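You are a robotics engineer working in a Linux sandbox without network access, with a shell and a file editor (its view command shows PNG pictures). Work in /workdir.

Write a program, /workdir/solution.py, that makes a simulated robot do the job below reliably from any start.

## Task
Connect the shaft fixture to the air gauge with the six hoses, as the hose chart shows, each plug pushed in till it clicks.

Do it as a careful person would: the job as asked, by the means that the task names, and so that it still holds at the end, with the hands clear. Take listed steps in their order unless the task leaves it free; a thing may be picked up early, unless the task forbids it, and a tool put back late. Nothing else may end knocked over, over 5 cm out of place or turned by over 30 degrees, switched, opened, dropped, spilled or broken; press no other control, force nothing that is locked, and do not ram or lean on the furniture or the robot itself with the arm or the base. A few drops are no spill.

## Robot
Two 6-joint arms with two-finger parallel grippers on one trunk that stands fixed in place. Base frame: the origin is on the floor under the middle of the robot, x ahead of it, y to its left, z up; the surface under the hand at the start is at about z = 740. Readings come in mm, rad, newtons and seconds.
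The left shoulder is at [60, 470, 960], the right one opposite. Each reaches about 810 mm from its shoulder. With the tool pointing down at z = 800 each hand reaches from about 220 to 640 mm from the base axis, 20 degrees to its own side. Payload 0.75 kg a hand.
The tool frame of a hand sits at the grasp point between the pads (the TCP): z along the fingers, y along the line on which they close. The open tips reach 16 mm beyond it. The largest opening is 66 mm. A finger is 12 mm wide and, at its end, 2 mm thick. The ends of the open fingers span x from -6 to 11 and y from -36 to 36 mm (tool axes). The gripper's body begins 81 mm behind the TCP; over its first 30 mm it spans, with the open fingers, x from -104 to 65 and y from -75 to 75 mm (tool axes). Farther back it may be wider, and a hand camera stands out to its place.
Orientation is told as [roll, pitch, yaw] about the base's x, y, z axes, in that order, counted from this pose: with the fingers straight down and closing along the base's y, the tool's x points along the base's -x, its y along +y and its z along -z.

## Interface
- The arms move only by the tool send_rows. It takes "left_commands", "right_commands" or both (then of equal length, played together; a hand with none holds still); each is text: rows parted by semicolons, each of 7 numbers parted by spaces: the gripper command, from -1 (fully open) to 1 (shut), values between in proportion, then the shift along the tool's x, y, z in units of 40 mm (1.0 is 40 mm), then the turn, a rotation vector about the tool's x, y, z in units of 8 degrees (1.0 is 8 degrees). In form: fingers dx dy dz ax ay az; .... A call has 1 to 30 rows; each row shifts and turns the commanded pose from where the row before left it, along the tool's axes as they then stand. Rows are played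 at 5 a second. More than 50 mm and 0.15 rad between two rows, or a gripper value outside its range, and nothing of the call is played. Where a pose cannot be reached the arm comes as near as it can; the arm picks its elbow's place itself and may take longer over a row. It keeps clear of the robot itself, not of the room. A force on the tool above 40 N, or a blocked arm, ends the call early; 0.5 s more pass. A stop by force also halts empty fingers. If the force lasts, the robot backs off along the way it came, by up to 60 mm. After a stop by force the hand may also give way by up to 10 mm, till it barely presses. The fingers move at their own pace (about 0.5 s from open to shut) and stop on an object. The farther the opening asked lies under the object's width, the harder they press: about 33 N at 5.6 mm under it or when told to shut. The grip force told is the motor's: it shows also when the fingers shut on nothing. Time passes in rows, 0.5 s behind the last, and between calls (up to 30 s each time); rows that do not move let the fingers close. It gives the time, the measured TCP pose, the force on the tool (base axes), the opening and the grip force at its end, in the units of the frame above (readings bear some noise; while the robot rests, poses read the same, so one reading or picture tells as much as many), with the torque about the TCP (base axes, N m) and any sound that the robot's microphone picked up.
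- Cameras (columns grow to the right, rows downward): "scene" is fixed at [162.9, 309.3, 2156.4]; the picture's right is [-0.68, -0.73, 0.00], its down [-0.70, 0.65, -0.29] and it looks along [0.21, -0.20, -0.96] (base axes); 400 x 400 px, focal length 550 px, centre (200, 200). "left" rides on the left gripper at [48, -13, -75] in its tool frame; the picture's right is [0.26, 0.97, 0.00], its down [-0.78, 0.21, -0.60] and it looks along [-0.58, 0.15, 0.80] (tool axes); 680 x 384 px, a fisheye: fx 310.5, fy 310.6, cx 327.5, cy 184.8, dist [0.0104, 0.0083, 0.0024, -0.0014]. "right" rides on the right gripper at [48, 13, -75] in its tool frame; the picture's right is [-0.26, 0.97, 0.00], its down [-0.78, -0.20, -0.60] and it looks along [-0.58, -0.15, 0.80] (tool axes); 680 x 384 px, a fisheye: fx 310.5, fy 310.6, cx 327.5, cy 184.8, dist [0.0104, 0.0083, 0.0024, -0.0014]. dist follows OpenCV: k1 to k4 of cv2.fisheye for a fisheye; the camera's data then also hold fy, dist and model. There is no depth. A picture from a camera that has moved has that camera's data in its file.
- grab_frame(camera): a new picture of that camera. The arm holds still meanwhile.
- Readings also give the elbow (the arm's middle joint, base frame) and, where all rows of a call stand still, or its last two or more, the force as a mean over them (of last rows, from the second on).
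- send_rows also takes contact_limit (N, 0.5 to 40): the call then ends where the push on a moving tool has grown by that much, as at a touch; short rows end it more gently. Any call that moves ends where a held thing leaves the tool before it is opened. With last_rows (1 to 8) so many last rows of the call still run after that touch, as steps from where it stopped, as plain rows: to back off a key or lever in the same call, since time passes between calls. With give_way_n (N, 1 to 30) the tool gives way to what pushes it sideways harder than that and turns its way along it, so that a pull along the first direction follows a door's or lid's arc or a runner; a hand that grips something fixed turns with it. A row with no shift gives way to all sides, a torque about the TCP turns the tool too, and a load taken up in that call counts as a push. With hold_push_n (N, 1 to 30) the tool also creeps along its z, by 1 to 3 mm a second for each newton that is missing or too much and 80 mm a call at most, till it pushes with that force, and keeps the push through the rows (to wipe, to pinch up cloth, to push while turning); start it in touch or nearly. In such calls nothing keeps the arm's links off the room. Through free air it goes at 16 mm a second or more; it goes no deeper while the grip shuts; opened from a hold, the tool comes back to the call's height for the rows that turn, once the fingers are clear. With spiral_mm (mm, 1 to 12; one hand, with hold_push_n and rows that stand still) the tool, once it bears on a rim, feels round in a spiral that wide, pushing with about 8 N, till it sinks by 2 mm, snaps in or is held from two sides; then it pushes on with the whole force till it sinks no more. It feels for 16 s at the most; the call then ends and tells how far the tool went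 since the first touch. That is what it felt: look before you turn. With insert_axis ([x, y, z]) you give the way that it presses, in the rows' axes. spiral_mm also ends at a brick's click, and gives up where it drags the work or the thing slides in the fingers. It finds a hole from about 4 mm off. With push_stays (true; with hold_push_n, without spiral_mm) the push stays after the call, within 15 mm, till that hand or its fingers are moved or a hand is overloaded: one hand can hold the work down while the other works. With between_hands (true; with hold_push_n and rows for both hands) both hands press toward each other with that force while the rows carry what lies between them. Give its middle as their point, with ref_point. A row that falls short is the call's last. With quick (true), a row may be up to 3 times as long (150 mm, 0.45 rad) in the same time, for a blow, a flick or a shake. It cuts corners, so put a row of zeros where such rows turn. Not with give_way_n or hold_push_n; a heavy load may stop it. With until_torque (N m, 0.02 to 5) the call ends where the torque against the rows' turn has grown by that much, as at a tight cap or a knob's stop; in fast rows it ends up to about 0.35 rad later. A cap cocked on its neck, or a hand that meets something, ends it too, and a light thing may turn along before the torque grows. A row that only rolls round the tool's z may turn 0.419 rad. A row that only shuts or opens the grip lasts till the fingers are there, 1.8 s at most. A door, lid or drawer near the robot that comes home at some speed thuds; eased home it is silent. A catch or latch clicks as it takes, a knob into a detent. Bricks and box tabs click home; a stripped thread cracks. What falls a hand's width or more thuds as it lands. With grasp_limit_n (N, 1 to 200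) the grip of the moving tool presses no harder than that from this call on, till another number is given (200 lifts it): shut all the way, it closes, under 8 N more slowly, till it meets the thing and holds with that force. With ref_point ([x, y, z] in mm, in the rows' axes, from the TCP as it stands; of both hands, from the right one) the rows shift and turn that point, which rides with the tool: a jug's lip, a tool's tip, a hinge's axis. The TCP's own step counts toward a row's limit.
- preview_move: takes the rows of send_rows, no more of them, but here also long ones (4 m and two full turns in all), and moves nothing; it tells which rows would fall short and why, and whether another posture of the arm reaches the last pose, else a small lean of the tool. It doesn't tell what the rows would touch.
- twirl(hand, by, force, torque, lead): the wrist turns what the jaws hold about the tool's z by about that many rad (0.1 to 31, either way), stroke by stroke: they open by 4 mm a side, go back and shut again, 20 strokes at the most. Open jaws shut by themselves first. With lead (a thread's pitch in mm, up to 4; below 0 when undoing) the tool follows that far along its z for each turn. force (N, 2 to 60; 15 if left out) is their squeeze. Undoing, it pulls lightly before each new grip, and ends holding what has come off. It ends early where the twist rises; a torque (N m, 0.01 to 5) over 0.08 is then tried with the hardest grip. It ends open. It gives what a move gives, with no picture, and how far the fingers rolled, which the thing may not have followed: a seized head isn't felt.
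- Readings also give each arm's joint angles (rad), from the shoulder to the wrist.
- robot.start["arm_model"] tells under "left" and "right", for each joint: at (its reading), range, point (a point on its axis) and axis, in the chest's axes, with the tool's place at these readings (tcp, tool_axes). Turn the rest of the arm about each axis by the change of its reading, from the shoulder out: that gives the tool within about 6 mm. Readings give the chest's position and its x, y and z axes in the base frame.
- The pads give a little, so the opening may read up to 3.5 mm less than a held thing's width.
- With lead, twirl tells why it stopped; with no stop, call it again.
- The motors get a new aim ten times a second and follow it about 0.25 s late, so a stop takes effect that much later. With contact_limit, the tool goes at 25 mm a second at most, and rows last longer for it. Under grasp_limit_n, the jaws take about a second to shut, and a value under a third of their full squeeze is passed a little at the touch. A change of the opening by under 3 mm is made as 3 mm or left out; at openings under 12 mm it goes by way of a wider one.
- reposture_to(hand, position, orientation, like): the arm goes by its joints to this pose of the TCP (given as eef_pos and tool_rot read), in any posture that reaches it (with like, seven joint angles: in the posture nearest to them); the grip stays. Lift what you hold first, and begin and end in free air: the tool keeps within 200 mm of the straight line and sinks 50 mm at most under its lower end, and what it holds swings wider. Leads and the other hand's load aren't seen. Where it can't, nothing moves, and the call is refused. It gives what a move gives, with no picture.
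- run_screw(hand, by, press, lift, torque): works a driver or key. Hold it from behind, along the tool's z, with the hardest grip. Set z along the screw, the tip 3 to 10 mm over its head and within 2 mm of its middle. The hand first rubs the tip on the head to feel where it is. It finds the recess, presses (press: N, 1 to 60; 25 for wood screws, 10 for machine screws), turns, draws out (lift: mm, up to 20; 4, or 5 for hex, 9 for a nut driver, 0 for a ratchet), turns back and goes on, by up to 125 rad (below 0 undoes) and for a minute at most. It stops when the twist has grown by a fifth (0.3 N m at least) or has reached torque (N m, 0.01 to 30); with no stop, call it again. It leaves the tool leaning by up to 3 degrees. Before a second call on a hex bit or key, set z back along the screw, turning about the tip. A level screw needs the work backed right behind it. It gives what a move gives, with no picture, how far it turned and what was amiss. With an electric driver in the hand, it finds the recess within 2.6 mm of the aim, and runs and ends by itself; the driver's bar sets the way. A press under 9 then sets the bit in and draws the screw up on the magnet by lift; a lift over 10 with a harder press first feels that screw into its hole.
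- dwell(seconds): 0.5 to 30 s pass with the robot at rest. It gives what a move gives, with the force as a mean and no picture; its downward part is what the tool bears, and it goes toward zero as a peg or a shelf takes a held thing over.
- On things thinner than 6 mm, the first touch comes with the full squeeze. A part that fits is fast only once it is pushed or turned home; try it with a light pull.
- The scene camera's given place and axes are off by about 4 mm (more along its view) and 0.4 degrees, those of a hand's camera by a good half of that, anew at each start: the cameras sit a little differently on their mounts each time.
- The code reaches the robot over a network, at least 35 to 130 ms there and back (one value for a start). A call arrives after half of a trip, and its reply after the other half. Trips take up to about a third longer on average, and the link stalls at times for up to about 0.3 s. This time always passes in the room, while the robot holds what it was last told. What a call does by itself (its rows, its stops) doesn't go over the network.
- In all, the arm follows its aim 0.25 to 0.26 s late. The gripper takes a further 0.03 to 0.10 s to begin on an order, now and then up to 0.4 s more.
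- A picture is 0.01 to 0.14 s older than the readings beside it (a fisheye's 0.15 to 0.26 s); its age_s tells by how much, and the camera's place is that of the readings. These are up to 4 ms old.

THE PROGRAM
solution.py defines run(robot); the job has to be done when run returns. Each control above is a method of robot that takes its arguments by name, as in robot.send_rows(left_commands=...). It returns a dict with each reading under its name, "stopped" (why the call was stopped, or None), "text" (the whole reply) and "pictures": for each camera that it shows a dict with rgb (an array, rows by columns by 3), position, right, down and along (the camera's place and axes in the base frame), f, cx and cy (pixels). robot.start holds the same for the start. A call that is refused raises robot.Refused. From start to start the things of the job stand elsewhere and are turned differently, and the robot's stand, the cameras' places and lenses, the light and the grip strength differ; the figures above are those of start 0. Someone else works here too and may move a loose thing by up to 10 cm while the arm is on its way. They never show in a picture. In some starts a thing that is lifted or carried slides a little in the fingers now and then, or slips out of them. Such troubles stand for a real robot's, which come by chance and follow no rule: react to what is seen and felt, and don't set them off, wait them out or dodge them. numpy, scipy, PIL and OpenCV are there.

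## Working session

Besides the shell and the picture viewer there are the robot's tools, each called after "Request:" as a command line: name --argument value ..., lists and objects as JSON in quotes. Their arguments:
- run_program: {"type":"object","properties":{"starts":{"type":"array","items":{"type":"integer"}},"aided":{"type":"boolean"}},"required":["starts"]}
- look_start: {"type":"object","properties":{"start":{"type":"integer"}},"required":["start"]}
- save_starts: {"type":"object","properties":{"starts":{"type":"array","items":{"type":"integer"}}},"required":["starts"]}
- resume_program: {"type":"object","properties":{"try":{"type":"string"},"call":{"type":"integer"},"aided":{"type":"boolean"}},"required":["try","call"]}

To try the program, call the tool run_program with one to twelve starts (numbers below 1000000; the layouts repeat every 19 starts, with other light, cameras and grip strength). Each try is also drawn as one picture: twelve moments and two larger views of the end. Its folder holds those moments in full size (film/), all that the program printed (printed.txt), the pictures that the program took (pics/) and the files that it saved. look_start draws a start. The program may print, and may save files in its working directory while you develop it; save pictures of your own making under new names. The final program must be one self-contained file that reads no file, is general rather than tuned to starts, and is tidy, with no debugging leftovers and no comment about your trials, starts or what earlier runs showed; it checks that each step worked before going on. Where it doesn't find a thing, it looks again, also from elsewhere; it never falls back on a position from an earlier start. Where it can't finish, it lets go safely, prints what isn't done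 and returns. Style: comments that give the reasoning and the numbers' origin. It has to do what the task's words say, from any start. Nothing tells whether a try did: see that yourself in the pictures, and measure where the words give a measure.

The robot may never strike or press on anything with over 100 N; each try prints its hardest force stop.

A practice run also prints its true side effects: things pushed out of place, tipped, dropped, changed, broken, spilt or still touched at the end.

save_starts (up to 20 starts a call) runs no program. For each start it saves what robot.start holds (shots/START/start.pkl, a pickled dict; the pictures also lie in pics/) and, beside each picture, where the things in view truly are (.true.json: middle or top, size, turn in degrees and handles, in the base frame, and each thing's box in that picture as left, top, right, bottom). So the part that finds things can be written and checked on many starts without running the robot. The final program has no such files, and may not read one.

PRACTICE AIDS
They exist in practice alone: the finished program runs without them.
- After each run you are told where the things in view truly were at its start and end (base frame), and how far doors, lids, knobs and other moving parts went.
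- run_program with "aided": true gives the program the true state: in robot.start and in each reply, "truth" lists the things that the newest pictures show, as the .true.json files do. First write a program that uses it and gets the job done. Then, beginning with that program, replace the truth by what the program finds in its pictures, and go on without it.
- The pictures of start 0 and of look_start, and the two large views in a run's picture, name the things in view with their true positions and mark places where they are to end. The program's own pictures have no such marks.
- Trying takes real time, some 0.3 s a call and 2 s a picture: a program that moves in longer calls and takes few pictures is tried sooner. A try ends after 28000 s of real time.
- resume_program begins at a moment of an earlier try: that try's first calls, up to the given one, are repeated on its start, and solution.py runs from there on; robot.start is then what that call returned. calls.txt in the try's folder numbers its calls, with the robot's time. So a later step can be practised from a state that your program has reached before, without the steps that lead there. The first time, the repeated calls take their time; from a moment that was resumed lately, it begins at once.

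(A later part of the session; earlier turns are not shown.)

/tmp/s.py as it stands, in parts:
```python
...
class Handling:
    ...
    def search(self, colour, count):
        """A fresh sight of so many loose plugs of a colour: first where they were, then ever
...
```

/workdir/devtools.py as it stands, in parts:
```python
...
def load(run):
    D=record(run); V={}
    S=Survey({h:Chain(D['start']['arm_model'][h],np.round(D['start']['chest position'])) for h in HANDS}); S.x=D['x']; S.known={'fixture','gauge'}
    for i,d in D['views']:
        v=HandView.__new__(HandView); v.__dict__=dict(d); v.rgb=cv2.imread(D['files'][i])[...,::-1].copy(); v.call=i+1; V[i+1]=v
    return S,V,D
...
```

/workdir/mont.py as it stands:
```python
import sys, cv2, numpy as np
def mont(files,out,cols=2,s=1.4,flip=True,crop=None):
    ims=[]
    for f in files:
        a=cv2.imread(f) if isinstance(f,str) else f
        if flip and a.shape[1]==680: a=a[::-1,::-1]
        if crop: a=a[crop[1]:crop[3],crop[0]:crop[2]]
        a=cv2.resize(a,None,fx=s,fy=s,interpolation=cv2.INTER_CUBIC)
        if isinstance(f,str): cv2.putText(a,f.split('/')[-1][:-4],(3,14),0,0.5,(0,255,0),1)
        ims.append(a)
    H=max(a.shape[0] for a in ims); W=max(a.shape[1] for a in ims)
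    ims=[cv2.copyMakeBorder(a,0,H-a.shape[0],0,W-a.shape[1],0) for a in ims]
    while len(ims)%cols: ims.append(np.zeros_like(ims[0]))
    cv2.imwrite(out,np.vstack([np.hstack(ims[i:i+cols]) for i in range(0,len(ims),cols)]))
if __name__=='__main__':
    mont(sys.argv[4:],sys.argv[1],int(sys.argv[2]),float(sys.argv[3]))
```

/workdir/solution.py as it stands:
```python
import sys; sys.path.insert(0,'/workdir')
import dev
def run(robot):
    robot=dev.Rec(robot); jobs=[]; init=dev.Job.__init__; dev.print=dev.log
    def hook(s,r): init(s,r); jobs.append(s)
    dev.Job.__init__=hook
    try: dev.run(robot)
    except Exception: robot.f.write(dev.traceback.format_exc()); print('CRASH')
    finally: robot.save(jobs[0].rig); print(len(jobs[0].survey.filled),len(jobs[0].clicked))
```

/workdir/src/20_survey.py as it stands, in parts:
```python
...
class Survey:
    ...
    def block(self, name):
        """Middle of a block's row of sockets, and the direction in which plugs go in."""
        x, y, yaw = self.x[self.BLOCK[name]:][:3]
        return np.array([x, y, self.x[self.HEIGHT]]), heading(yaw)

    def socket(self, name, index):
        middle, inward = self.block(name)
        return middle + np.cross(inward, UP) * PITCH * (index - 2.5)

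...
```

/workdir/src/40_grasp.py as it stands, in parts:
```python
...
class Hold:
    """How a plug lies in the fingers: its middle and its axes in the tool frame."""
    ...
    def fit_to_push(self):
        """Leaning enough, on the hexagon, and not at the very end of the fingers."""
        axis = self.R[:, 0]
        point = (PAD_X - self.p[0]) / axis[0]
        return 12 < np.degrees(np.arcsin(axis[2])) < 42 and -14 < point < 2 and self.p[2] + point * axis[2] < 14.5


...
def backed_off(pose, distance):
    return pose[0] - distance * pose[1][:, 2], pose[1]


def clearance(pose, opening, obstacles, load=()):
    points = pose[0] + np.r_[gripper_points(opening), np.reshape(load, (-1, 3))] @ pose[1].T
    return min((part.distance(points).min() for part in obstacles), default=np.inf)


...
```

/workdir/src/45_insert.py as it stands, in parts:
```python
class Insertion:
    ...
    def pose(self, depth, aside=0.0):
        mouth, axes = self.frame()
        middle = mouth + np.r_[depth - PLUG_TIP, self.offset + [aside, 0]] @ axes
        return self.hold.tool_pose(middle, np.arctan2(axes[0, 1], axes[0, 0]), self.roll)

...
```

```bash
cd /workdir && cat src/60_job.py; cat dev.py devtools.py res.py summ.py
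```

```text
def relay_place(side):
    """Where the arm of this side hands a plug over: both reach it, the taker with some to spare."""
    return np.array([425.0, -35.0 * side, BENCH_Z + PLUG_RADIUS])


def left_and_right(plugs):
    """A hose's ends as they lie when one looks along its plugs."""
    ahead = unit(plugs[0].R[:, 0] + plugs[1].R[:, 0] + [0.3, 0, 0])
    return sorted(plugs, key=lambda plug: np.cross(plug.p, ahead)[2])


class Job(Handling):
    """What to do in which order."""

    def __init__(self, robot):
        super().__init__(Rig(robot))
        self.chart = {}         # colour -> its socket on the fixture and on the gauge

    def attempt(self, step, *arguments):
        """Do a step; after a setback, get the hand clear. Tells whether the step worked."""
        try:
            step(*arguments)
            return True
        except Setback as trouble:
            print(f"Setback: {trouble}.")
        try:
            self.recover()
        except Setback as trouble:
            print(f"Setback while getting clear: {trouble}.")
        return False

    # ---- getting to know the bench

    def prepare(self):
        """Find the sockets and the plugs, calibrate both arms on the way, and read the chart."""
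        for arm in self.arms:
            arm.set_aim(arm.solve(*parked(arm)))
        for sweep in SWEEPS:
            for arm in self.arms:
                self.attempt(self.explore, arm, sweep)
            if all(self.takers((name, index)) for name in Survey.BLOCK for index in range(6)):
                break
        else:
            raise Setback("not all sockets were found within reach")
        if not any(self.attempt(self.study_chart) for _ in range(2)):
            raise Setback("without the chart no hose can be connected")

    def explore(self, arm, sweep):
        self.use(arm)
        if arm.hand not in self.survey.anchors:
            anchor_camera(arm)
        survey_blocks(arm, sweep)
        if arm.blocks:
            for x, y in ((400, 330), (430, 200), (380, 40)):
                self.travel((np.array([x, arm.side * y, 980.0]), tool_axes(0.0)), rest=3)
                self.scan()

    def study_chart(self):
        self.use(self.rig.arms["left"])
        self.chart = read_chart(self.active)

    def empty(self, colour):
        return [socket for socket in self.chart[colour] if socket not in self.survey.filled]

    # ---- the order of the hoses

    def future_loop(self, colour):
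        """Points along the V in which a hose will lie once both its ends are plugged in."""
        straight = 34.0
        a, b = (self.survey.socket(*socket) for socket in self.chart[colour])
        inward = self.survey.block("fixture")[1]
        a, b = a - 36 * inward, b - 36 * inward
        sag = np.sqrt(max(0.0, (HOSE_LENGTH / 2 - straight) ** 2 - np.linalg.norm(a - b) ** 2 / 4))
        corners = np.array([a, a - straight * inward, (a + b) / 2 - (straight + sag) * inward, b - straight * inward, b])
        return np.linspace(corners[:-1], corners[1:], 20).reshape(-1, 3)

    def needed_places(self, colour):
        """Where the fingers will have to go down for this hose."""
        plugs = self.known(colour, len(self.empty(colour)))
        places = [plug.p for plug in plugs]
        ends = zip(left_and_right(plugs) if len(plugs) == 2 else plugs, self.empty(colour))
        return places + [relay_place(np.sign(plug.p[1] - self.survey.socket(*socket)[1])) for plug, socket in ends
                         if not any(grasp_for_socket(arm, plug, socket) for arm in self.takers(socket))]

    def next_hose(self, colours):
        """The first of the order in which plugged hoses cover the least of what is still to be
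        gripped; other things equal, the hoses that lie nearest to their sockets come first."""
        loops = {colour: self.future_loop(colour) for colour in colours}
        places = {colour: self.needed_places(colour) for colour in colours}

        def gap(place, colour):
            return np.linalg.norm((loops[colour] - place)[:, :2], axis=1).min()

        far = {colour: max([abs(place[1] - loops[colour][:, 1].mean()) for place in places[colour]], default=1e3)
               for colour in colours}
        cost = {(first, later): sum(ramp(-gap(place, first), -50, -15) for place in places[later])
                + 0.3 * ramp(far[first] - far[later], 0, 200)
                for first, later in itertools.permutations(colours, 2)}
        order = min(itertools.permutations(colours), key=lambda order: sum(map(cost.get, itertools.combinations(order, 2))))
        log("note", "order", [c[:3] for c in order], round(sum(map(cost.get, itertools.combinations(order, 2))), 1))
        return order[0]

    # ---- one hose

    def next_end(self, colour, plugs):
        """Which plug goes into which socket next. The hoses are stiff and bent to a U, and curl
        up over their neighbours unless the left end goes to the left socket. One that lies wholly
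        beyond its sockets can't be dragged in that way, though, without burying its other end."""
        empty = self.empty(colour)
        if len(plugs) < 2:
            return plugs[0], min(empty, key=lambda socket: np.linalg.norm(self.survey.socket(*socket) - plugs[0].p))
        left, right = left_and_right(plugs)
        left_socket, right_socket = sorted(empty, key=lambda socket: -self.survey.socket(*socket)[1])
        left_y, right_y = self.survey.socket(*left_socket)[1], self.survey.socket(*right_socket)[1]
        if left.p[1] < right_y - 60:
            return left, right_socket
        one_arm = set(self.takers(left_socket)) & set(self.takers(right_socket))
        nearer = abs(right.p[1] - right_y) < abs(left.p[1] - left_y)
        if right.p[1] > left_y + 20 or (one_arm and nearer and left.p[1] > right_y + 10):
            return right, right_socket
        return left, left_socket

    def advance(self, colour, stuck):
        """Plug in one end of a hose, or else lay it where the arm for its socket can take it."""
        plugs = self.search(colour, len(self.empty(colour)))
        if not plugs:
            raise Setback(f"no {colour} plug is in sight")
        plug, socket = self.next_end(colour, plugs)
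        log("note", label(socket), plug.p[:2].round().astype(int).tolist(), round(np.degrees(plug.yaw)))
        if stuck:
            return self.tug(plug)
        for arm in self.takers(socket):
            if grasp_for_socket(arm, plug, socket, slack=16):
                self.pick(arm, plug, lambda plug: grasp_for_socket(arm, plug, socket))
                return self.insert(socket, colour)
        others = [other.p for other in plugs if other is not plug]
        others += [self.survey.socket(*other) for other in self.chart[colour] if other in self.survey.filled]
        self.relay(plug, socket, others[0][1] if others else plug.p[1])

    def relay(self, plug, socket, tail_y):
        takers = self.takers(socket)
        givers = sorted(self.arms, key=lambda arm: (arm not in takers, -arm.side * plug.p[1]))
        giver = next((arm for arm in givers if any_grasp(arm, plug, slack=16)), None)
        if giver is None:
            return self.tug(plug)
        wish = relay_place(giver.side)
        if giver in takers:
            wish[1] = giver.side * np.clip(giver.side * plug.p[1], 40, 350)
        self.use(giver)
        bench = self.look_at(wish + [0, 30 * giver.side, 0], height=240)
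        hold = Hold.between(any_grasp(giver, plug), plug)

        def heading_at(p):
            """Once let go, a plug swings to point away from its hose's other end: by about
            13 degrees for each 100 mm between them, give or take 25."""
            return np.clip(0.0022 * (p[1] - tail_y), -0.7, 0.7)

        def risk(p, yaw):
            settled = [Plug(p + [0, shift * giver.side, 0], plug_axes(yaw + swing), plug.colour)
                       for shift, swing in ((0, 0), (20, 0), (0, 0.4), (0, -0.4))]
            return 1.5 * sum(not any(arm.reaches(*grasp_pose(other, lean, 0), 18) for arm in takers for lean in (0.33, 0.5))
                             for other in settled)

        for p, yaw in bench.spots(wish, heading_at, risk):
            laid = self.heading_to_put(giver, hold, p, yaw)
            if laid is not None and any(grasp_for_socket(arm, Plug(p, plug_axes(yaw), plug.colour), socket, 20) for arm in takers):
                self.pick(giver, plug, lambda plug: any_grasp(giver, plug))
                return self.put_down(p, laid, plug.colour)
        raise Setback(f"there is no place to hand over the {plug.colour} plug")

    def secure(self, socket):
        """Make sure of a plugged socket. A plug that hasn't clicked rests only 2 to 4 mm short,
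        too little to be sure of in a picture; so it has to have clicked, and to be seen in place."""
        for attempt in range(4):
            depth = self.depth_in(socket)
            if depth == 0:
                self.haunts[self.survey.filled.pop(socket)] = self.survey.socket(*socket) - [70, 0, 0]
                self.clicked.discard(socket)
                raise Setback(f"socket {label(socket)} is empty")
            if socket in self.clicked and (depth is None or depth > Insertion.SEATED - 5.5 or attempt):
                return
            if attempt < 3:
                takers = self.takers(socket)
                self.seat(takers[attempt % len(takers)], socket, min(depth or 10, 10.5))
        raise Setback(f"the plug in socket {label(socket)} does not click")

    def connect(self, colour):
        """Plug in both ends of a hose; after two setbacks in a row, shift the plug by its hose."""
        setbacks = 0
        for _ in range(10):
            empty = self.empty(colour)
            if not empty:
                return
            log("=====", colour)
            checkpoint(self)
            setbacks = 0 if self.attempt(self.advance, colour, setbacks % 3 == 2) else setbacks + 1
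            for socket in empty:
                if socket in self.survey.filled:
                    self.attempt(self.secure, socket)

    def undone(self):
        return [(name, index) for name in Survey.BLOCK for index in range(6) if (name, index) not in self.clicked]

    def work(self):
        """All hoses, then a look at all sockets, since later work may have pulled a plug out."""
        for _ in range(3):
            todo = [colour for colour in self.chart if self.empty(colour)]
            while todo:
                colour = self.next_hose(todo)
                self.connect(colour)
                todo.remove(colour)
            log("=====", "check")
            checkpoint(self)
            for socket in sorted(self.survey.filled):
                self.attempt(self.secure, socket)
            if not self.undone():
                return

    def finish(self):
        """Leave the hands open and clear of the work, and say how the job stands."""
        if self.active is not None:
            any(self.attempt(self.park) for _ in range(3))
        if self.undone():
            print("Not done: no plug has clicked into socket", ", ".join(map(label, self.undone())))
        else:
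            print("Done: all twelve plugs have clicked in.")


def run(robot):
    job = Job(robot)
    try:
        job.prepare()
        job.work()
    except Setback as trouble:
        print(f"Giving up: {trouble}.")
    job.finish()
import glob, pickle, json, sys, time, os
for _f in sorted(glob.glob('/workdir/src/*.py')): exec(compile(open(_f).read(),_f,'exec'))
exec(open('/workdir/devtools.py').read())
import glob, pickle, json, sys, time, os, traceback
np.set_printoptions(precision=2,suppress=True,linewidth=200)
REC=None
def log(*a):
    if REC: REC.log(*a)
    else: print(*a)
def _strip(r):
    r=dict(r)
    if r.get('pictures'): r['pictures']={c:{k:v for k,v in d.items() if k!='rgb'} for c,d in r['pictures'].items()}
    return r
def _png(rgb): return cv2.imencode('.png',np.asarray(rgb)[...,:3],[cv2.IMWRITE_PNG_COMPRESSION,1])[1]
def rundir(run): return glob.glob(f'/workdir/runs/{run}*')[0]
class Rec:
    """Wraps the robot, records every call; can first replay an earlier try's replies."""
    def __init__(s,robot,replay=None,upto=10**9,out='out.txt'):
        global REC; REC=s
        s.r=robot; s.calls=[]; s.f=open(out,'w',buffering=1); s.views=[]; s.old=[]; s.files={}
        s.Refused=robot.Refused if robot else RuntimeError
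        if replay:
            D=record(replay); s.old=D['calls'][:upto]; s.start=D['start']; s.files=D['files']
        else: s.start=robot.start
    def __getattr__(s,n):
        def f(**k):
            i=len(s.calls)
            if i<len(s.old):
                n0,k0,r=s.old[i]
                if n0!=n: raise SystemExit(f'replay differs at {i+1}: {n0} {n}')
                if k0!=k and not getattr(s,'warned',0) is True: s.warned=True; s.log('REPLAY ARGS DIFFER')
                s.calls.append((n0,k0,r)); r=_strip(r)
                if n=='grab_frame': r['pictures'][k['camera']]['rgb']=cv2.imread(s.files[i])[...,::-1].copy()
                return r
            if s.r is None: raise SystemExit('end of replay')
            r=getattr(s.r,n)(**k); s.calls.append((n,k,_strip(r))); return r
        return f
    def log(s,*a): s.f.write(' '.join(map(str,(f'[{len(s.calls)}]',*a)))+'\n')
    def save(s,rig=None):
        pickle.dump({'start':s.start,'calls':s.calls,'files':{i:f for i,f in s.files.items() if i<len(s.old)},'views':[(i,{k:x for k,x in v.__dict__.items() if k not in('rgb','log_rgb')}) for i,v in s.views],'x':rig and rig.survey.x},open('rec.pkl','wb'))
def record(run):
    d=rundir(run); D=pickle.load(open(d+'/rec.pkl','rb'))
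    new=[i for i,c in enumerate(D['calls']) if c[0]=='grab_frame' and i not in D['files']]
    F=sorted(glob.glob(d+'/pics/*.png'),key=lambda f:int(os.path.basename(f).split('_')[0])); F=F[len(F)-len(new):]
    D['files'].update(zip(new,F)); return D
_look=Arm.look
def look(arm,*a):
    v=_look(arm,*a)
    if REC:
        if REC.views:
            i,old=REC.views[-1]; light=HandView.__new__(HandView); light.__dict__=old.__getstate__(); REC.views[-1]=(i,light)
        REC.views.append((len(REC.calls)-1,v))
    return v
Arm.look=look
def load(run):
    D=record(run); V={}
    S=Survey({h:Chain(D['start']['arm_model'][h],np.round(D['start']['chest position'])) for h in HANDS}); S.x=D['x']; S.known={'fixture','gauge'}
    for i,d in D['views']:
        v=HandView.__new__(HandView); v.__dict__=dict(d); v.rgb=cv2.imread(D['files'][i])[...,::-1].copy(); v.call=i+1; V[i+1]=v
    return S,V,D
def status(arm):
    p,R=arm.pose(); r=arm.rig.readings
    return f"{arm.hand[0]} t={r['clock']} p={p.round(1)} rpy={np.degrees(Rotation.from_matrix(R@TOOL_DOWN).as_euler('xyz')).round(1)} F={arm.reading('force')} w={arm.reading('width')} {r['stopped'] or ''} {r.get('heard') or ''}"
def draw(view,sets,box=None,s=4,gamma=0.7):
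    """sets: list of (pieces in world, colour)."""
    a=(255*(view.rgb/255.)**gamma).astype(np.uint8)[...,::-1]
    if box is None:
        c=view.project(sets[0][0].reshape(-1,3)); c=(c.max(0)+c.min(0))/2; box=(int(c[0]-55),int(c[1]-70),110,140)
    M=np.array([[s,0,-box[0]*s],[0,s,-box[1]*s]],float); a=cv2.warpAffine(a,M,(int(box[2]*s),int(box[3]*s)),flags=cv2.INTER_CUBIC)
    for P,col in sets:
        if col is None: continue
        for u in (view.project(P)-box[:2])*s: cv2.line(a,tuple((u[0]*16).astype(int).tolist()),tuple((u[1]*16).astype(int).tolist()),col,1,cv2.LINE_AA,4)
    return np.ascontiguousarray(a[::-1,::-1])
def trace(tag,arm,**k):
    r=arm.rig.readings; p,R=arm.pose()
    log(tag,arm.hand[0],f"t={r['clock']:.0f}",' '.join(f'{a}={np.round(b,2 if a in("q","strength") else 1) if not isinstance(b,str) else b}' for a,b in k.items()),f"F={arm.reading('force')} w={arm.reading('width')}",r.get('heard') or '')
def checkpoint(job,name=None):
    if REC is None or REC.r is None and name is None: return
    job.origin=None
    robot=job.rig.robot; job.rig.robot=None; rd=job.rig.readings; job.rig.readings=_strip(rd)
    try: pickle.dump(job,open(name or f'ck{len(REC.calls)}.pkl','wb'))
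    finally: job.rig.robot=robot; job.rig.readings=rd
def restore(robot,run,call):
    job=pickle.load(open(f'{rundir(run)}/ck{call}.pkl','rb')); job.rig.robot=robot; return job
HandView.__getstate__=lambda v:{k:x for k,x in v.__dict__.items() if k not in('rgb','log_rgb')}

def _ray_of(self,pixels):
    xy=(np.asarray(pixels,float)-self.centre)/self.focal; r=np.linalg.norm(xy,axis=-1,keepdims=True)+1e-9; angle=np.arctan(r) if self.dist is None else r
    if self.dist is not None:
        for _ in range(6): angle=r/self._stretch(angle)
    return np.concatenate([xy/r*np.sin(angle),np.cos(angle)],axis=-1)
Camera.rays=lambda s,p:_ray_of(s,p)@s.R.T
import sys
run,call,body=sys.argv[1],sys.argv[2],(sys.argv[3] if len(sys.argv)>3 else "job.work()")
open('/workdir/solution.py','w').write(f'''import sys; sys.path.insert(0,'/workdir')
from dev import *
import dev; dev.print=log
def run(robot):
    robot=Rec(robot); job=restore(robot,'{run}',{call}); rig=job.rig; rig.readings=robot.start
    job.__dict__.setdefault('doubts',[])
    try:
        {body}
    except Exception: log(traceback.format_exc())
    finally: robot.save(rig); print(len(rig.survey.filled),len(job.clicked))
''')
import sys,re,glob
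for d in sorted(glob.glob(f'/workdir/runs/{sys.argv[1]}*')):
    print(d.split('/')[-1]); line=''
    for l in open(d+'/out.txt'):
        m=re.match(r'\[(\d+)\] (\S+)(.*)',l)
        if not m: print('   ',l.rstrip()[:200]); continue
        c,k,r=m.groups()
        if k=='=====': print(line); line=f' [{c}]{r}:'
        elif k.upper().startswith(('SETBACK','GIVING','NOT')) and k!='note': line+=' !'+r[:70]
        elif k=='shut': line+=' '+r[1]+'G'+re.search(r'w=(\S+)',r)[1]
        elif k=='put': line+=' put'
        elif k=='poked': line+=' p'
        elif k=='push' and 'snap' in r: line+=' snap@'+re.search(r'F=(\d+)',r)[1]+' d='+re.search(r'tip=\[\s*(\S+)',r)[1]
        elif k in('done','NOCLICK'): line+=' '+k
        elif k in ('note',): line+=' {'+r.strip()[:90]+'}'
    print(line)
```

```bash
cd /workdir && ls runs | tail -14; d=$(ls -d runs/028*50); awk -F'[][]' '$2>=335 && $2<=420' $d/out.txt | cut -c1-230; cat show.py
```

```text
027_start50
027_start52
028_start35
028_start36
028_start37
028_start38
028_start39
028_start40
028_start41
028_start45
028_start47
028_start49
028_start50
028_start52
[335] wide r t=587 strength=0.61 x=[ 0.  -0.   0.2] angles=[-0.3 -0.3  1.4] F=[1.3, 1.2, 3.0] w=14.6 
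[335] hold r t=587 x=[ 0.  -0.   0.2] angles=[-0.3 -0.3  1.4] strength=0.63 F=[1.3, 1.2, 3.0] w=14.6 
[335] inspect r t=587 seen=1 tip=[-24.3   6.    4.4] F=[1.3, 1.2, 3.0] w=14.6 
[335] colour white white
[339] lined r t=592 tip=[-3.6 -0.9 -0.1] off=[0. 0.] F=[-5.7, -2.1, 1.4] w=14.6 
[340] poked r t=594 tip=[ 2.3  0.1 -0.3] F=[-7.4, -2.3, 1.7] w=14.6 
[341] push r t=597 F=4 side=0.0 lift=-0.4 tip=[3.2 0.1 0.1] F=[-3.9, -0.3, -0.7] w=14.6 
[342] push r t=600 F=7 side=0.0 lift=-0.8 tip=[ 5.  -0.   0.4] F=[-5.7, 0.9, -1.4] w=14.6 
[343] push r t=603 F=10 side=0.0 lift=-1.4 tip=[ 7.4 -0.1  1.9] F=[-8.1, 0.9, -3.7] w=14.6 
[344] push r t=606 F=13 side=0.0 lift=-3.0 tip=[ 9.2 -0.2  1. ] F=[-14.4, 0.4, 1.5] w=14.6 
[345] push r t=609 F=17 side=0.0 lift=-2.9 tip=[10.  -0.   0.7] F=[-17.8, -0.8, 1.1] w=14.6 
[346] push r t=612 F=20 side=0.0 lift=-3.2 tip=[10.8 -0.  -0.2] F=[-22.1, -1.8, 0.1] w=14.6 
[347] push r t=615 F=23 side=0.0 lift=-3.0 tip=[14.3 -0.1  0.9] F=[-14.0, 3.8, -4.6] w=14.6 snap
[348] push r t=616 F=0 side=0.0 lift=-0.0 tip=[14.2 -0.4  1. ] F=[-1.0, -0.6, 1.0] w=14.6 
[348] done r t=616 socket=5 F=[-1.0, -0.6, 1.0] w=14.6 
[353] depth r t=622 socket=5 depth=12.3 strength=0.72 F=[-1.6, -1.6, 0.2] w=65.5 
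[353] note order ['bla', 'yel', 'gre'] 0.8
[353] ===== black
[355] scan [('bla', 478, -108, -9, 0.85), ('yel', 535, 230, 0, 0.76)]
[357] scan [('bla', 478, -108, -10, 0.82)]
[359] scan [('bla', 478, -108, -9, 0.86), ('yel', 535, 231, 6, 0.78)]
[361] scan [('bla', 479, -108, -9, 0.83)]
[363] scan [('bla', 478, -108, -9, 0.79)]
[365] scan [('bla', 478, -109, -10, 0.78), ('bla', 512, -55, -23, 0.77)]
[365] note E [512, -55] -23
[367] scan [('bla', 479, -109, -10, 0.89), ('bla', 512, -54, -22, 0.75)]
[367] grasp [511.6 -54.3 747.2] -22 -1 0.75
[371] above r t=650 err=[-3.4  7.3  5.5] crowded=1 F=[-8.1, -6.1, 6.2] w=2.7 
[374] above r t=654 err=[-4.8  7.1  2.6] crowded=1 F=[-6.9, -0.9, 6.9] w=2.7 
[377] above r t=658 err=[-6.   6.2  2.7] crowded=1 F=[-7.1, 1.1, 6.9] w=2.7 
[379] down r t=661 err=[-8.4 17.2 15. ] F=[-14.8, -2.5, 17.6] w=18.6 
[381] pressed r t=665 err=[-9.2 17.5 11.6] F=[-8.5, -0.9, 11.1] w=18.2 
[382] shut r t=667 err=[-7.  13.7  6.5] F=[0.0, 9.3, 5.6] w=0.0 
[382] Setback: the fingers did not close on the black plug.
[385] Setback while getting clear: stopped in row 3 (right hand): the force on the tool passed its limit at 40 N (the readings are from after the stop); the commanded pose is now the measured one.
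[385] ===== black
[387] scan [('bla', 452, -149, -31, 0.83)]
[389] scan [('yel', 535, 230, -1, 0.81), ('bla', 453, -149, -27, 0.78)]
[391] scan [('yel', 534, 230, 0, 0.8), ('bla', 453, -149, -25, 0.79)]
[393] scan [('bla', 453, -150, -32, 0.86)]
[395] scan []
[397] scan [('bla', 452, -149, -30, 0.83), ('bla', 512, -55, -21, 0.74)]
[397] note E [512, -55] -21
[399] scan [('bla', 513, -55, -22, 0.74)]
[399] grasp [512.6 -54.8 747. ] -22 0 0.74
[403] above r t=710 err=[-4.4  5.2 14.3] crowded=1 F=[-21.4, -15.0, 23.7] w=4.8 
[406] above r t=714 err=[-4.2  5.2 13.7] crowded=1 F=[-21.8, -15.0, 26.2] w=4.6 
[409] above r t=717 err=[-4.5  5.4 13.6] crowded=1 F=[-17.5, -9.1, 28.2] w=4.6 
[412] Setback: stopped in row 5 (right hand): the force on the tool passed its limit at 40 N (the readings are from after the stop); the commanded pose is now the measured one.
[414] ===== black
[416] scan [('bla', 447, -158, -38, 0.86)]
[418] scan [('bla', 447, -158, -32, 0.82)]
[420] scan [('bla', 447, -157, -32, 0.8)]
from dev import *
from mont import mont
def show(run,calls=None,last=6,cols=3,s=0.93,crop=None):
    S,V,D=load(run); ims=[]
    for c in calls or sorted(V)[-last:]:
        c=min(V,key=lambda k:abs(k-c)); v=V[c]; sets=[]
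        if hasattr(v,'hold'): p,R=v.hold; sets.append((p+plug_edges(v,p,R)@R.T,(255,0,255)))
        a=draw(v,sets or [(None,None)],crop or (0,0,680,384),s,0.8); cv2.putText(a,str(c),(3,16),0,.6,(0,255,0),2); ims.append(a)
    mont(ims,'v/a.png',cols,1,flip=False)
if __name__=='__main__':
    show(sys.argv[1],[int(a) for a in sys.argv[2:]] or None)
```

```bash
cd /workdir && python show.py 028_start50 363 365 367 399 416 424 && d=$(ls -d runs/028*50); awk -F'[][]' '$2>=420 && $2<=470' $d/out.txt | cut -c1-200
```

```text
[420] scan [('bla', 447, -157, -32, 0.8)]
[422] scan [('bla', 448, -158, -33, 0.81), ('yel', 526, 224, 20, 0.78)]
[424] scan [('bla', 446, -157, -37, 0.89)]
[426] scan [('gre', 578, -395, -29, 0.86), ('bla', 446, -157, -41, 0.81), ('yel', 500, -50, 152, 0.74)]
[428] scan [('bla', 445, -157, -36, 0.86)]
[430] scan [('bla', 448, -158, -32, 0.79)]
[432] scan [('gre', 578, -396, -28, 0.78), ('gre', 553, -446, -28, 0.78)]
[434] scan [('bla', 513, -55, -21, 0.82)]
[434] note E [513, -55] -21
[436] scan [('bla', 447, -157, -32, 0.86), ('yel', 534, 229, 0, 0.79), ('yel', 532, 285, 10, 0.73)]
[437] note tug [489, -46] -21
[441] above r t=766 err=[ 2.2 -4.7 -4. ] crowded=0 F=[-7.6, -9.1, 3.1] w=2.7 
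[444] above r t=770 err=[-7.1  7.2 -1.6] crowded=0 F=[-6.8, -9.7, 1.7] w=2.7 
[447] above r t=774 err=[-6.4  6.6  0.8] crowded=0 F=[-7.5, -9.0, 2.2] w=2.7 
[449] down r t=778 err=[-0.7  4.1  4. ] F=[-7.7, -8.2, 5.0] w=24.6 
[451] pressed r t=782 err=[-6.1  5.9  0.9] F=[-3.4, -2.5, 0.7] w=24.6 
[452] shut r t=784 err=[-5.3  6.6  0.9] F=[0.9, 3.3, -0.4] w=3.4 
[456] ===== black
[458] scan [('bla', 427, -172, -57, 0.84), ('bla', 468, 14, -3, 0.8)]
[458] note E [468, 14] -3
[460] scan [('bla', 468, 14, -6, 0.89), ('bla', 427, -171, -56, 0.78)]
[460] grasp [468.2  13.7 747.1] -6 0 0.89
[464] above r t=803 err=[-4.9  3.4 -2.1] crowded=0 F=[-6.0, -10.0, 2.7] w=2.9 
[467] above r t=807 err=[1.1 0.1 0.2] crowded=0 F=[-6.1, -10.2, 3.4] w=2.9 
[469] down r t=811 err=[2.  0.5 0.8] F=[-7.6, -10.1, 4.0] w=25.1 
[470] shut r t=813 err=[2.3 0.6 0.6] F=[-5.9, -8.0, 2.5] w=14.6 
```

View /workdir/v/a.png

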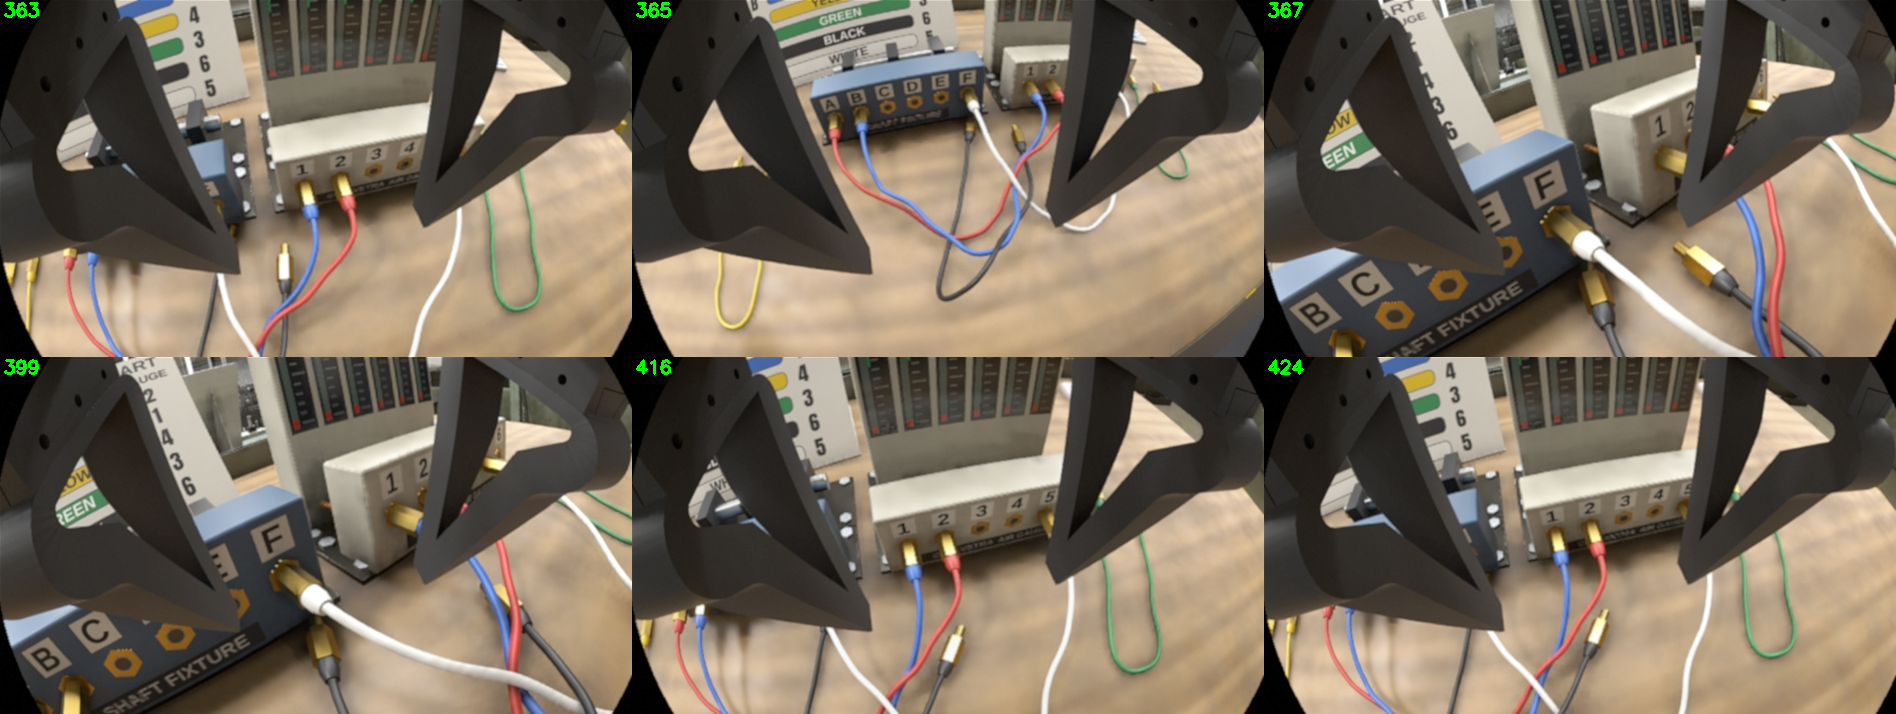

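```bash
cd /workdir && cat > t60.py <<'EOF'
from dev import *
import re
rows=[]
for d in sorted(glob.glob('/workdir/runs/028*')):
    if not os.path.exists(d+'/rec.pkl'): continue
    D=pickle.load(open(d+'/rec.pkl','rb'))
    cks=sorted(int(os.path.basename(f)[2:-4]) for f in glob.glob(d+'/ck*.pkl'))
    L=open(d+'/out.txt').read().split('\n')
    for i,l in enumerate(L):
        m=re.match(r'\[(\d+)\] above (\w) t=\d+ err=\[(.*?)\]',l)
        if not m or ' above ' in L[i+1]: continue
        c=int(m[1]); err=np.array(m[3].split(),float); n=1+(' above ' in L[i-1])+(' above ' in L[i-2] and ' above ' in L[i-1])
        job=pickle.load(open(f'{d}/ck{max(k for k in cks if k<c)}.pkl','rb'))
        job.rig.readings=D['calls'][c-1][2]; arm=job.rig.arms['left' if m[2]=='l' else 'right']
        p,R=arm.pose(); p=p-err+22*R[:,2]; S=job.survey
        out=[]
        for a,b,w in ((-38,0,8),(-50,-38,3),(-65,-50,3)):
            obs=[box(S.socket(*s),S.block(s[0])[1],(a,b),w,(-w,w)) for s in S.filled]
            out.append(min(clearance(backed_off((p,R),k),2.0,obs) for k in (22,30,40,50,60)))
        shut=next((x for x in L[i:i+6] if ' shut ' in x or 'Setback' in x),'')
        rows.append((d[-2:],c,n,np.linalg.norm(err).round(1),np.round(out,0),shut.split()[-1][:8]))
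print(len(rows))
for r in rows:
    if r[3]>2.3 or r[4].min()<6: print(*r)
EOF
python t60.py
```

```text
151
37 373 1 1.0 [22. 11.  1.] w=14.3
41 379 2 1.6 [28. 17.  4.] w=14.7
47 522 3 2.4 [66. 63. 49.] w=14.3
49 341 1 1.4 [25. 14.  1.] w=14.6
50 377 3 9.0 [-3.  1. -0.] w=0.0
50 409 3 15.3 [-3.  1. -1.] one.
50 447 3 9.2 [16.  7.  1.] w=3.4
```

```bash
cd /workdir && grep -h ' above ' runs/028*/out.txt | python -c "
import sys,re,numpy as np
e=[np.linalg.norm(np.array(re.search(r'err=\[(.*?)\]',l)[1].split(),float)) for l in sys.stdin]; print(np.sort(e)[-22:].round(1))"; for d in runs/028*; do grep -B7 -A3 'sits badly' $d/out.txt | grep -vE ' scan | above ' | sed "s/^/${d: -2} /" | cut -c1-190; done
```

```text
[15.3 15.7 15.8 15.9 16.9 17.9 18.2 18.4 19.1 19.2 22.6 24.7 30.5 33.4
 37.4 39.1 45.2 48.  48.9 50.6 52.3 52.9]
35 [236] down r t=422 err=[1.8 1.  7.5] F=[0.4, 3.1, 13.9] w=24.2 
35 [238] pressed r t=427 err=[1.4 0.9 7.5] F=[-6.0, -6.0, 7.6] w=24.3 
35 [239] shut r t=428 err=[2.7 1.7 7.3] F=[-0.6, 0.4, 7.3] w=14.6 
35 [242] wide r t=435 strength=0.55 x=[-1.2 -0.2  2.4] angles=[0.1 0.  4.8] F=[0.8, 0.2, 2.4] w=14.6 
35 [242] hold r t=435 x=[-4.4  0.   2.9] angles=[-0.1 -6.   5.6] strength=0.59 F=[0.8, 0.2, 2.4] w=14.6 
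35 [242] inspect r t=435 seen=0 tip=[-34.   14.7  -0.3] F=[0.8, 0.2, 2.4] w=14.6 
35 [243] Setback: the plug sits badly in the fingers.
35 [245] put r t=443 err=[ 3.7 -6.7  3.1] at=[ 270.3 -196.5  747. ] yaw=-40.1 F=[-1.5, -5.1, 2.8] w=14.6 
35 [249] ===== blue
35 --
35 [362] down r t=647 err=[13.1  6.5  4.6] F=[1.3, 1.1, 3.3] w=24.6 
35 [364] pressed r t=651 err=[12.9 17.2  7.3] F=[2.3, -0.2, -1.7] w=24.6 
35 [365] shut r t=653 err=[12.3 17.6  7.2] F=[0.0, -0.3, 0.5] w=14.6 
35 [368] wide r t=658 strength=0.63 x=[ 4.6 -0.2  3.3] angles=[-0.3 -0.8  0.3] F=[-0.5, -0.6, 1.9] w=14.6 
35 [368] hold r t=658 x=[ 4.6 -0.2  3.3] angles=[-0.3 -0.8  0.3] strength=0.65 F=[-0.5, -0.6, 1.9] w=14.6 
35 [368] inspect r t=658 seen=0 tip=[-20.9  37.9   2.6] F=[-0.5, -0.6, 1.9] w=14.6 
35 [369] Setback: the plug sits badly in the fingers.
35 [371] put r t=666 err=[11.  18.3  8.4] at=[ 426.4 -297.4  747. ] yaw=-20.1 F=[1.1, 1.1, 2.1] w=14.6 
35 [375] ===== white
35 --
35 [493] down r t=872 err=[-5.7  1.6  4.1] F=[-17.0, -10.0, 22.9] w=24.6 
35 [495] pressed r t=876 err=[-2.2  0.4  4.8] F=[1.8, 1.2, 0.0] w=25.4 
35 [496] shut r t=878 err=[-2.  -0.4  5.2] F=[-1.1, 0.1, 6.5] w=14.2 
35 [498] wide r t=882 strength=0.25 x=[-3.5 -0.8  0.4] angles=[ 0.2  0.4 27.1] F=[-0.4, 0.8, 2.3] w=12.8 
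35 [498] hold r t=882 x=[ 9.7 -0.3  3.8] angles=[-0.4  6.8 37.9] strength=0.57 F=[-0.4, 0.8, 2.3] w=12.8 
35 [498] inspect r t=882 seen=0 tip=[-37.5  48.7  -1.7] F=[-0.4, 0.8, 2.3] w=12.8 
35 [499] Setback: the plug sits badly in the fingers.
35 [501] put r t=890 err=[-1.2 -1.1  4.3] at=[ 338.8 -336.1  747. ] yaw=-23.2 F=[-6.2, -5.3, 12.2] w=12.8 
35 [505] ===== white
37 [381] colour black black
37 [385] lined r t=683 tip=[-3.2  0.3  0.5] off=[0. 0.] F=[-5.2, -1.2, 1.3] w=14.3 
37 [386] poked r t=684 tip=[-1.7 -0.1 -1.7] F=[-8.9, -1.2, 2.3] w=14.3 
37 [387] push r t=687 F=4 side=0.0 lift=-0.4 tip=[ 0.1 -0.5 -1.3] F=[1.6, 2.9, -3.5] w=14.3 
37 [388] push r t=690 F=7 side=0.0 lift=-0.8 tip=[ 2.6 -0.8  0.9] F=[-4.4, 2.4, 0.7] w=14.3 
37 [390] hold r t=692 x=[ 1.7 -0.1 -0.5] angles=[0.2 0.3 1.7] strength=0.69 F=[5.4, 2.8, -3.3] w=14.3 
37 [390] inspect r t=692 seen=1 tip=[-23.7   3.1  -3.3] F=[5.4, 2.8, -3.3] w=14.3 
37 [391] Setback: the plug sits badly in the fingers.
37 [391] Setback while laying the plug down: there is no clear way.
37 [393] ===== black
41 [381] down r t=681 err=[3.1 5.4 9.4] F=[-4.8, -4.4, 7.7] w=18.6 
41 [383] pressed r t=685 err=[2.7 3.5 4.8] F=[1.9, 0.7, 4.9] w=18.2 
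41 [384] shut r t=687 err=[2.5 3.5 4.8] F=[2.3, 3.2, 4.8] w=14.7 
41 [387] hold r t=693 x=[2.6 0.1 0.2] angles=[ 0.4 -0.3 -0.8] strength=0.72 F=[-4.7, -1.8, 2.1] w=14.4 
41 [387] inspect r t=693 seen=1 tip=[-25.4   7.1  -3.9] F=[-4.7, -1.8, 2.1] w=14.4 
41 [388] Setback: the plug sits badly in the fingers.
41 [390] put r t=702 err=[ 2.7 -1.5  1.4] at=[ 486.4 -114.   747. ] yaw=-5.7 F=[-4.3, -6.3, 4.2] w=14.4 
41 [394] ===== black
45 [334] grasp [488.3   1.5 747.1] -12 0 0.78
45 [340] down r t=609 err=[0.3 0.1 0.8] F=[-9.2, -11.8, 5.1] w=25.0 
45 [341] shut r t=610 err=[0.7 0.5 0.6] F=[-7.6, -10.4, 3.5] w=14.3 
45 [344] hold r t=614 x=[ 0.5  0.  -0.6] angles=[ 0.2  0.9 -9.1] strength=0.71 F=[-1.2, -1.0, 1.0] w=14.3 
45 [344] inspect r t=614 seen=1 tip=[-23.9   3.    1.1] F=[-1.2, -1.0, 1.0] w=14.3 
45 [345] Setback: the plug sits badly in the fingers.
45 [347] put r t=621 err=[1.7 0.1 1.6] at=[438.3 -78.5 747. ] yaw=-12.1 F=[-2.7, -5.7, 2.4] w=14.2 
45 [351] ===== black
49 [293] down r t=528 err=[1.1 1.8 1.8] F=[-5.8, -10.4, 2.9] w=24.7 
49 [294] shut r t=530 err=[2.  2.3 1.9] F=[-5.1, -8.4, 1.8] w=14.0 
49 [296] hold r t=534 x=[ 0.1 -0.  -0.4] angles=[  0.    0.3 -11.3] strength=0.68 F=[-4.3, -3.1, 1.1] w=14.0 
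49 [296] inspect r t=534 seen=1 tip=[-26.4   3.3  -0.1] F=[-4.3, -3.1, 1.1] w=14.0 
49 [297] Setback: the plug sits badly in the fingers.
49 [299] put r t=542 err=[-0.2  2.   1. ] at=[453.1  -3.3 747. ] yaw=-10.1 F=[-6.7, -10.8, 3.2] w=14.0 
49 [303] ===== red
50 [122] grasp [ 429.5 -154.2  747.3] -50 -1 0.82
50 [128] down r t=211 err=[-3.2  4.3  5.1] F=[-3.2, 0.4, 10.1] w=25.8 
50 [130] pressed r t=215 err=[-1.4  6.4  5.3] F=[1.2, 3.4, 5.7] w=25.3 
50 [131] shut r t=216 err=[-2.   5.6  5.3] F=[2.2, 6.6, 5.3] w=14.6 
50 [134] hold r t=221 x=[-0.4 -0.1  0.1] angles=[-0.3  0.3  0. ] strength=0.68 F=[0.8, 2.5, 2.2] w=14.6 
50 [134] inspect r t=221 seen=1 tip=[-26.4   6.9   1.9] F=[0.8, 2.5, 2.2] w=14.6 
50 [135] Setback: the plug sits badly in the fingers.
50 [137] put r t=228 err=[-0.4  1.   0.9] at=[ 469.5 -194.2  747. ] yaw=-40.1 F=[-3.4, -3.6, 1.5] w=14.6 
50 [141] ===== blue
```

```bash
cd /workdir && cat > t61.py <<'EOF'
from dev import *
for d in sorted(glob.glob('/workdir/runs/028*')):
    if not os.path.exists(d+'/rec.pkl'): continue
    D=pickle.load(open(d+'/rec.pkl','rb')); out=[]
    for i,v in D['views']:
        if 'hold' not in v: continue
        p,R=v['hold']; h=Hold((p-v['tool_p'])@v['tool_R'],v['tool_R'].T@R)
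        axis=h.R[:,0]; point=(PAD_X-h.p[0])/axis[0]
        out.append(f"{'*' if not h.fit_to_push() else ''}{np.degrees(np.arcsin(axis[2])):.0f}/{point:.0f}/{h.p[2]+point*axis[2]:.1f}")
    print(d[-2:],' '.join(out))
EOF
python t61.py; grep -h ' above ' runs/028_start{36,37,39,41,45,47,49,52}/out.txt | python -c "
import sys,re,numpy as np
e=[np.linalg.norm(np.array(re.search(r'err=\[(.*?)\]',l)[1].split(),float)) for l in sys.stdin]; print(np.sort(e)[-22:].round(1))"; d=runs/028_start37; awk -F'[][]' '$2>=366 && $2<=410' $d/out.txt | cut -c1-170 | grep -v push
```

```text
36 26/-6/11.3 25/-4/11.5 25/-4/11.5 26/-5/11.0 26/-4/11.2 24/-6/11.0 22/-4/11.5 24/-7/11.5 25/-6/10.8 20/-5/9.3 23/-5/9.5 24/-4/11.1 25/-4/11.4
37 25/-4/10.7 24/-4/12.8 24/-5/13.3 25/-6/10.7 25/-3/11.2 26/-6/10.6 16/-3/10.2 26/-5/10.4 25/-4/10.9 24/-14/10.3 *24/-15/10.9 25/-4/10.7 24/-4/11.4 24/-6/10.6 25/-3/13.8 25/-4/10.9
38 
39 16/-4/13.2 16/-4/12.3 24/-3/12.1 24/-4/12.8 28/-5/10.9 25/-5/12.7 25/-5/11.3 21/-4/12.7 25/-4/11.7 29/-4/11.2 21/-3/12.9 25/-2/13.1
40 
41 26/-6/11.0 24/-5/11.4 25/-5/11.5 25/-5/14.0 25/-6/11.7 17/-5/10.6 25/-4/11.3 25/-3/11.5 *26/-2/15.5 27/-10/2.5 25/-6/12.1 31/-4/11.5 19/-5/11.0 25/-3/11.8
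45 26/-4/11.7 22/-3/11.3 20/-7/3.7 25/-2/11.7 24/-4/11.3 23/-4/6.7 *24/-4/14.7 24/-7/13.5 22/-4/10.3 25/-5/11.5 32/-4/10.7 25/-2/12.1 20/-7/13.5
47 26/-5/11.3 25/-5/10.7 17/-3/12.0 16/-5/13.6 27/-5/11.1 25/-6/10.6 25/-4/11.6 23/-4/11.0 24/-3/11.8 22/-5/10.6 23/-4/11.7 25/-3/10.2
49 25/-6/11.2 26/-6/11.2 16/-4/10.5 26/-3/10.5 25/-4/11.4 *25/-4/15.1 25/-4/13.8 25/-10/10.9 25/-3/10.7 25/-5/11.4 26/-3/10.8 23/-4/11.0 25/-3/10.9
50 17/-8/8.6 *25/-7/16.0 25/-6/11.7 25/-3/11.4 30/-4/11.1 25/-4/11.0 23/-3/10.7 25/-5/11.6 28/-2/13.1 23/-4/7.0 25/-2/12.2 35/-5/8.7 19/-5/13.1 25/-5/11.7
52 27/-6/13.4 25/-4/11.4 23/-2/10.7 19/-2/9.9 25/-4/10.9 25/-5/11.4 24/-4/11.5 25/-5/11.7 26/-5/10.8 26/-5/10.9 25/-4/11.3 27/-5/13.8 16/-2/12.8 25/-3/11.4
[2.4 2.4 2.5 2.5 2.6 2.6 2.7 2.7 3.  3.1 3.1 3.3 3.6 4.1 4.2 4.4 4.5 4.5
 4.9 5.  5.  5.9]
[366] scan [('bla', 479, -51, -7, 0.93)]
[366] note 6 [479, -51] -7
[369] scan [('bla', 474, -50, -6, 0.8)]
[369] grasp [474.3 -50.  748.6] -6 -7 0.8
[373] above r t=662 err=[-0.4 -0.9 -0.3] crowded=0 F=[-3.0, -2.0, 3.3] w=2.1 
[375] down r t=665 err=[-2.7  6.1  3.7] F=[-9.4, -8.3, 5.5] w=24.8 
[377] pressed r t=669 err=[-4.6  4.   3. ] F=[-3.0, -0.6, 2.5] w=25.2 
[378] shut r t=671 err=[-4.6  4.   2.7] F=[-6.8, -6.6, 2.2] w=14.3 
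[381] hold r t=677 x=[4.8 0.1 0.3] angles=[-0.2  0.6  0.1] strength=0.68 F=[-0.1, 0.5, 2.7] w=14.3 
[381] inspect r t=677 seen=0 tip=[-17.6   6.3   4.2] F=[-0.1, 0.5, 2.7] w=14.3 
[381] colour black black
[385] lined r t=683 tip=[-3.2  0.3  0.5] off=[0. 0.] F=[-5.2, -1.2, 1.3] w=14.3 
[386] poked r t=684 tip=[-1.7 -0.1 -1.7] F=[-8.9, -1.2, 2.3] w=14.3 
[390] hold r t=692 x=[ 1.7 -0.1 -0.5] angles=[0.2 0.3 1.7] strength=0.69 F=[5.4, 2.8, -3.3] w=14.3 
[390] inspect r t=692 seen=1 tip=[-23.7   3.1  -3.3] F=[5.4, 2.8, -3.3] w=14.3 
[391] Setback: the plug sits badly in the fingers.
[391] Setback while laying the plug down: there is no clear way.
[393] ===== black
[395] scan [('bla', 473, -320, -35, 0.9), ('gre', 409, -417, 27, 0.89), ('gre', 385, -367, 27, 0.7)]
[395] note 6 [473, -320] -35
[397] scan [('bla', 473, -320, -33, 0.88), ('gre', 409, -417, 27, 0.87), ('gre', 385, -367, 27, 0.81)]
[397] grasp [ 473.1 -319.7  747.4] -33 -2 0.88
[401] above r t=710 err=[ 1.  -0.8  0.2] crowded=0 F=[-4.9, -2.9, 3.2] w=2.4 
[403] down r t=714 err=[ 0.9 -0.9 -0.3] F=[-4.7, -1.3, 2.9] w=24.5 
[404] shut r t=715 err=[ 1.7 -1.1 -0.3] F=[-6.2, -3.5, 4.6] w=14.3 
[407] hold r t=720 x=[ 1.6 -0.2 -0.9] angles=[-0.2 -0.2  0.5] strength=0.7 F=[0.4, 0.0, 2.6] w=14.3 
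[407] inspect r t=720 seen=1 tip=[-24.6   5.4   0.1] F=[0.4, 0.0, 2.6] w=14.3 
[407] colour black black
```

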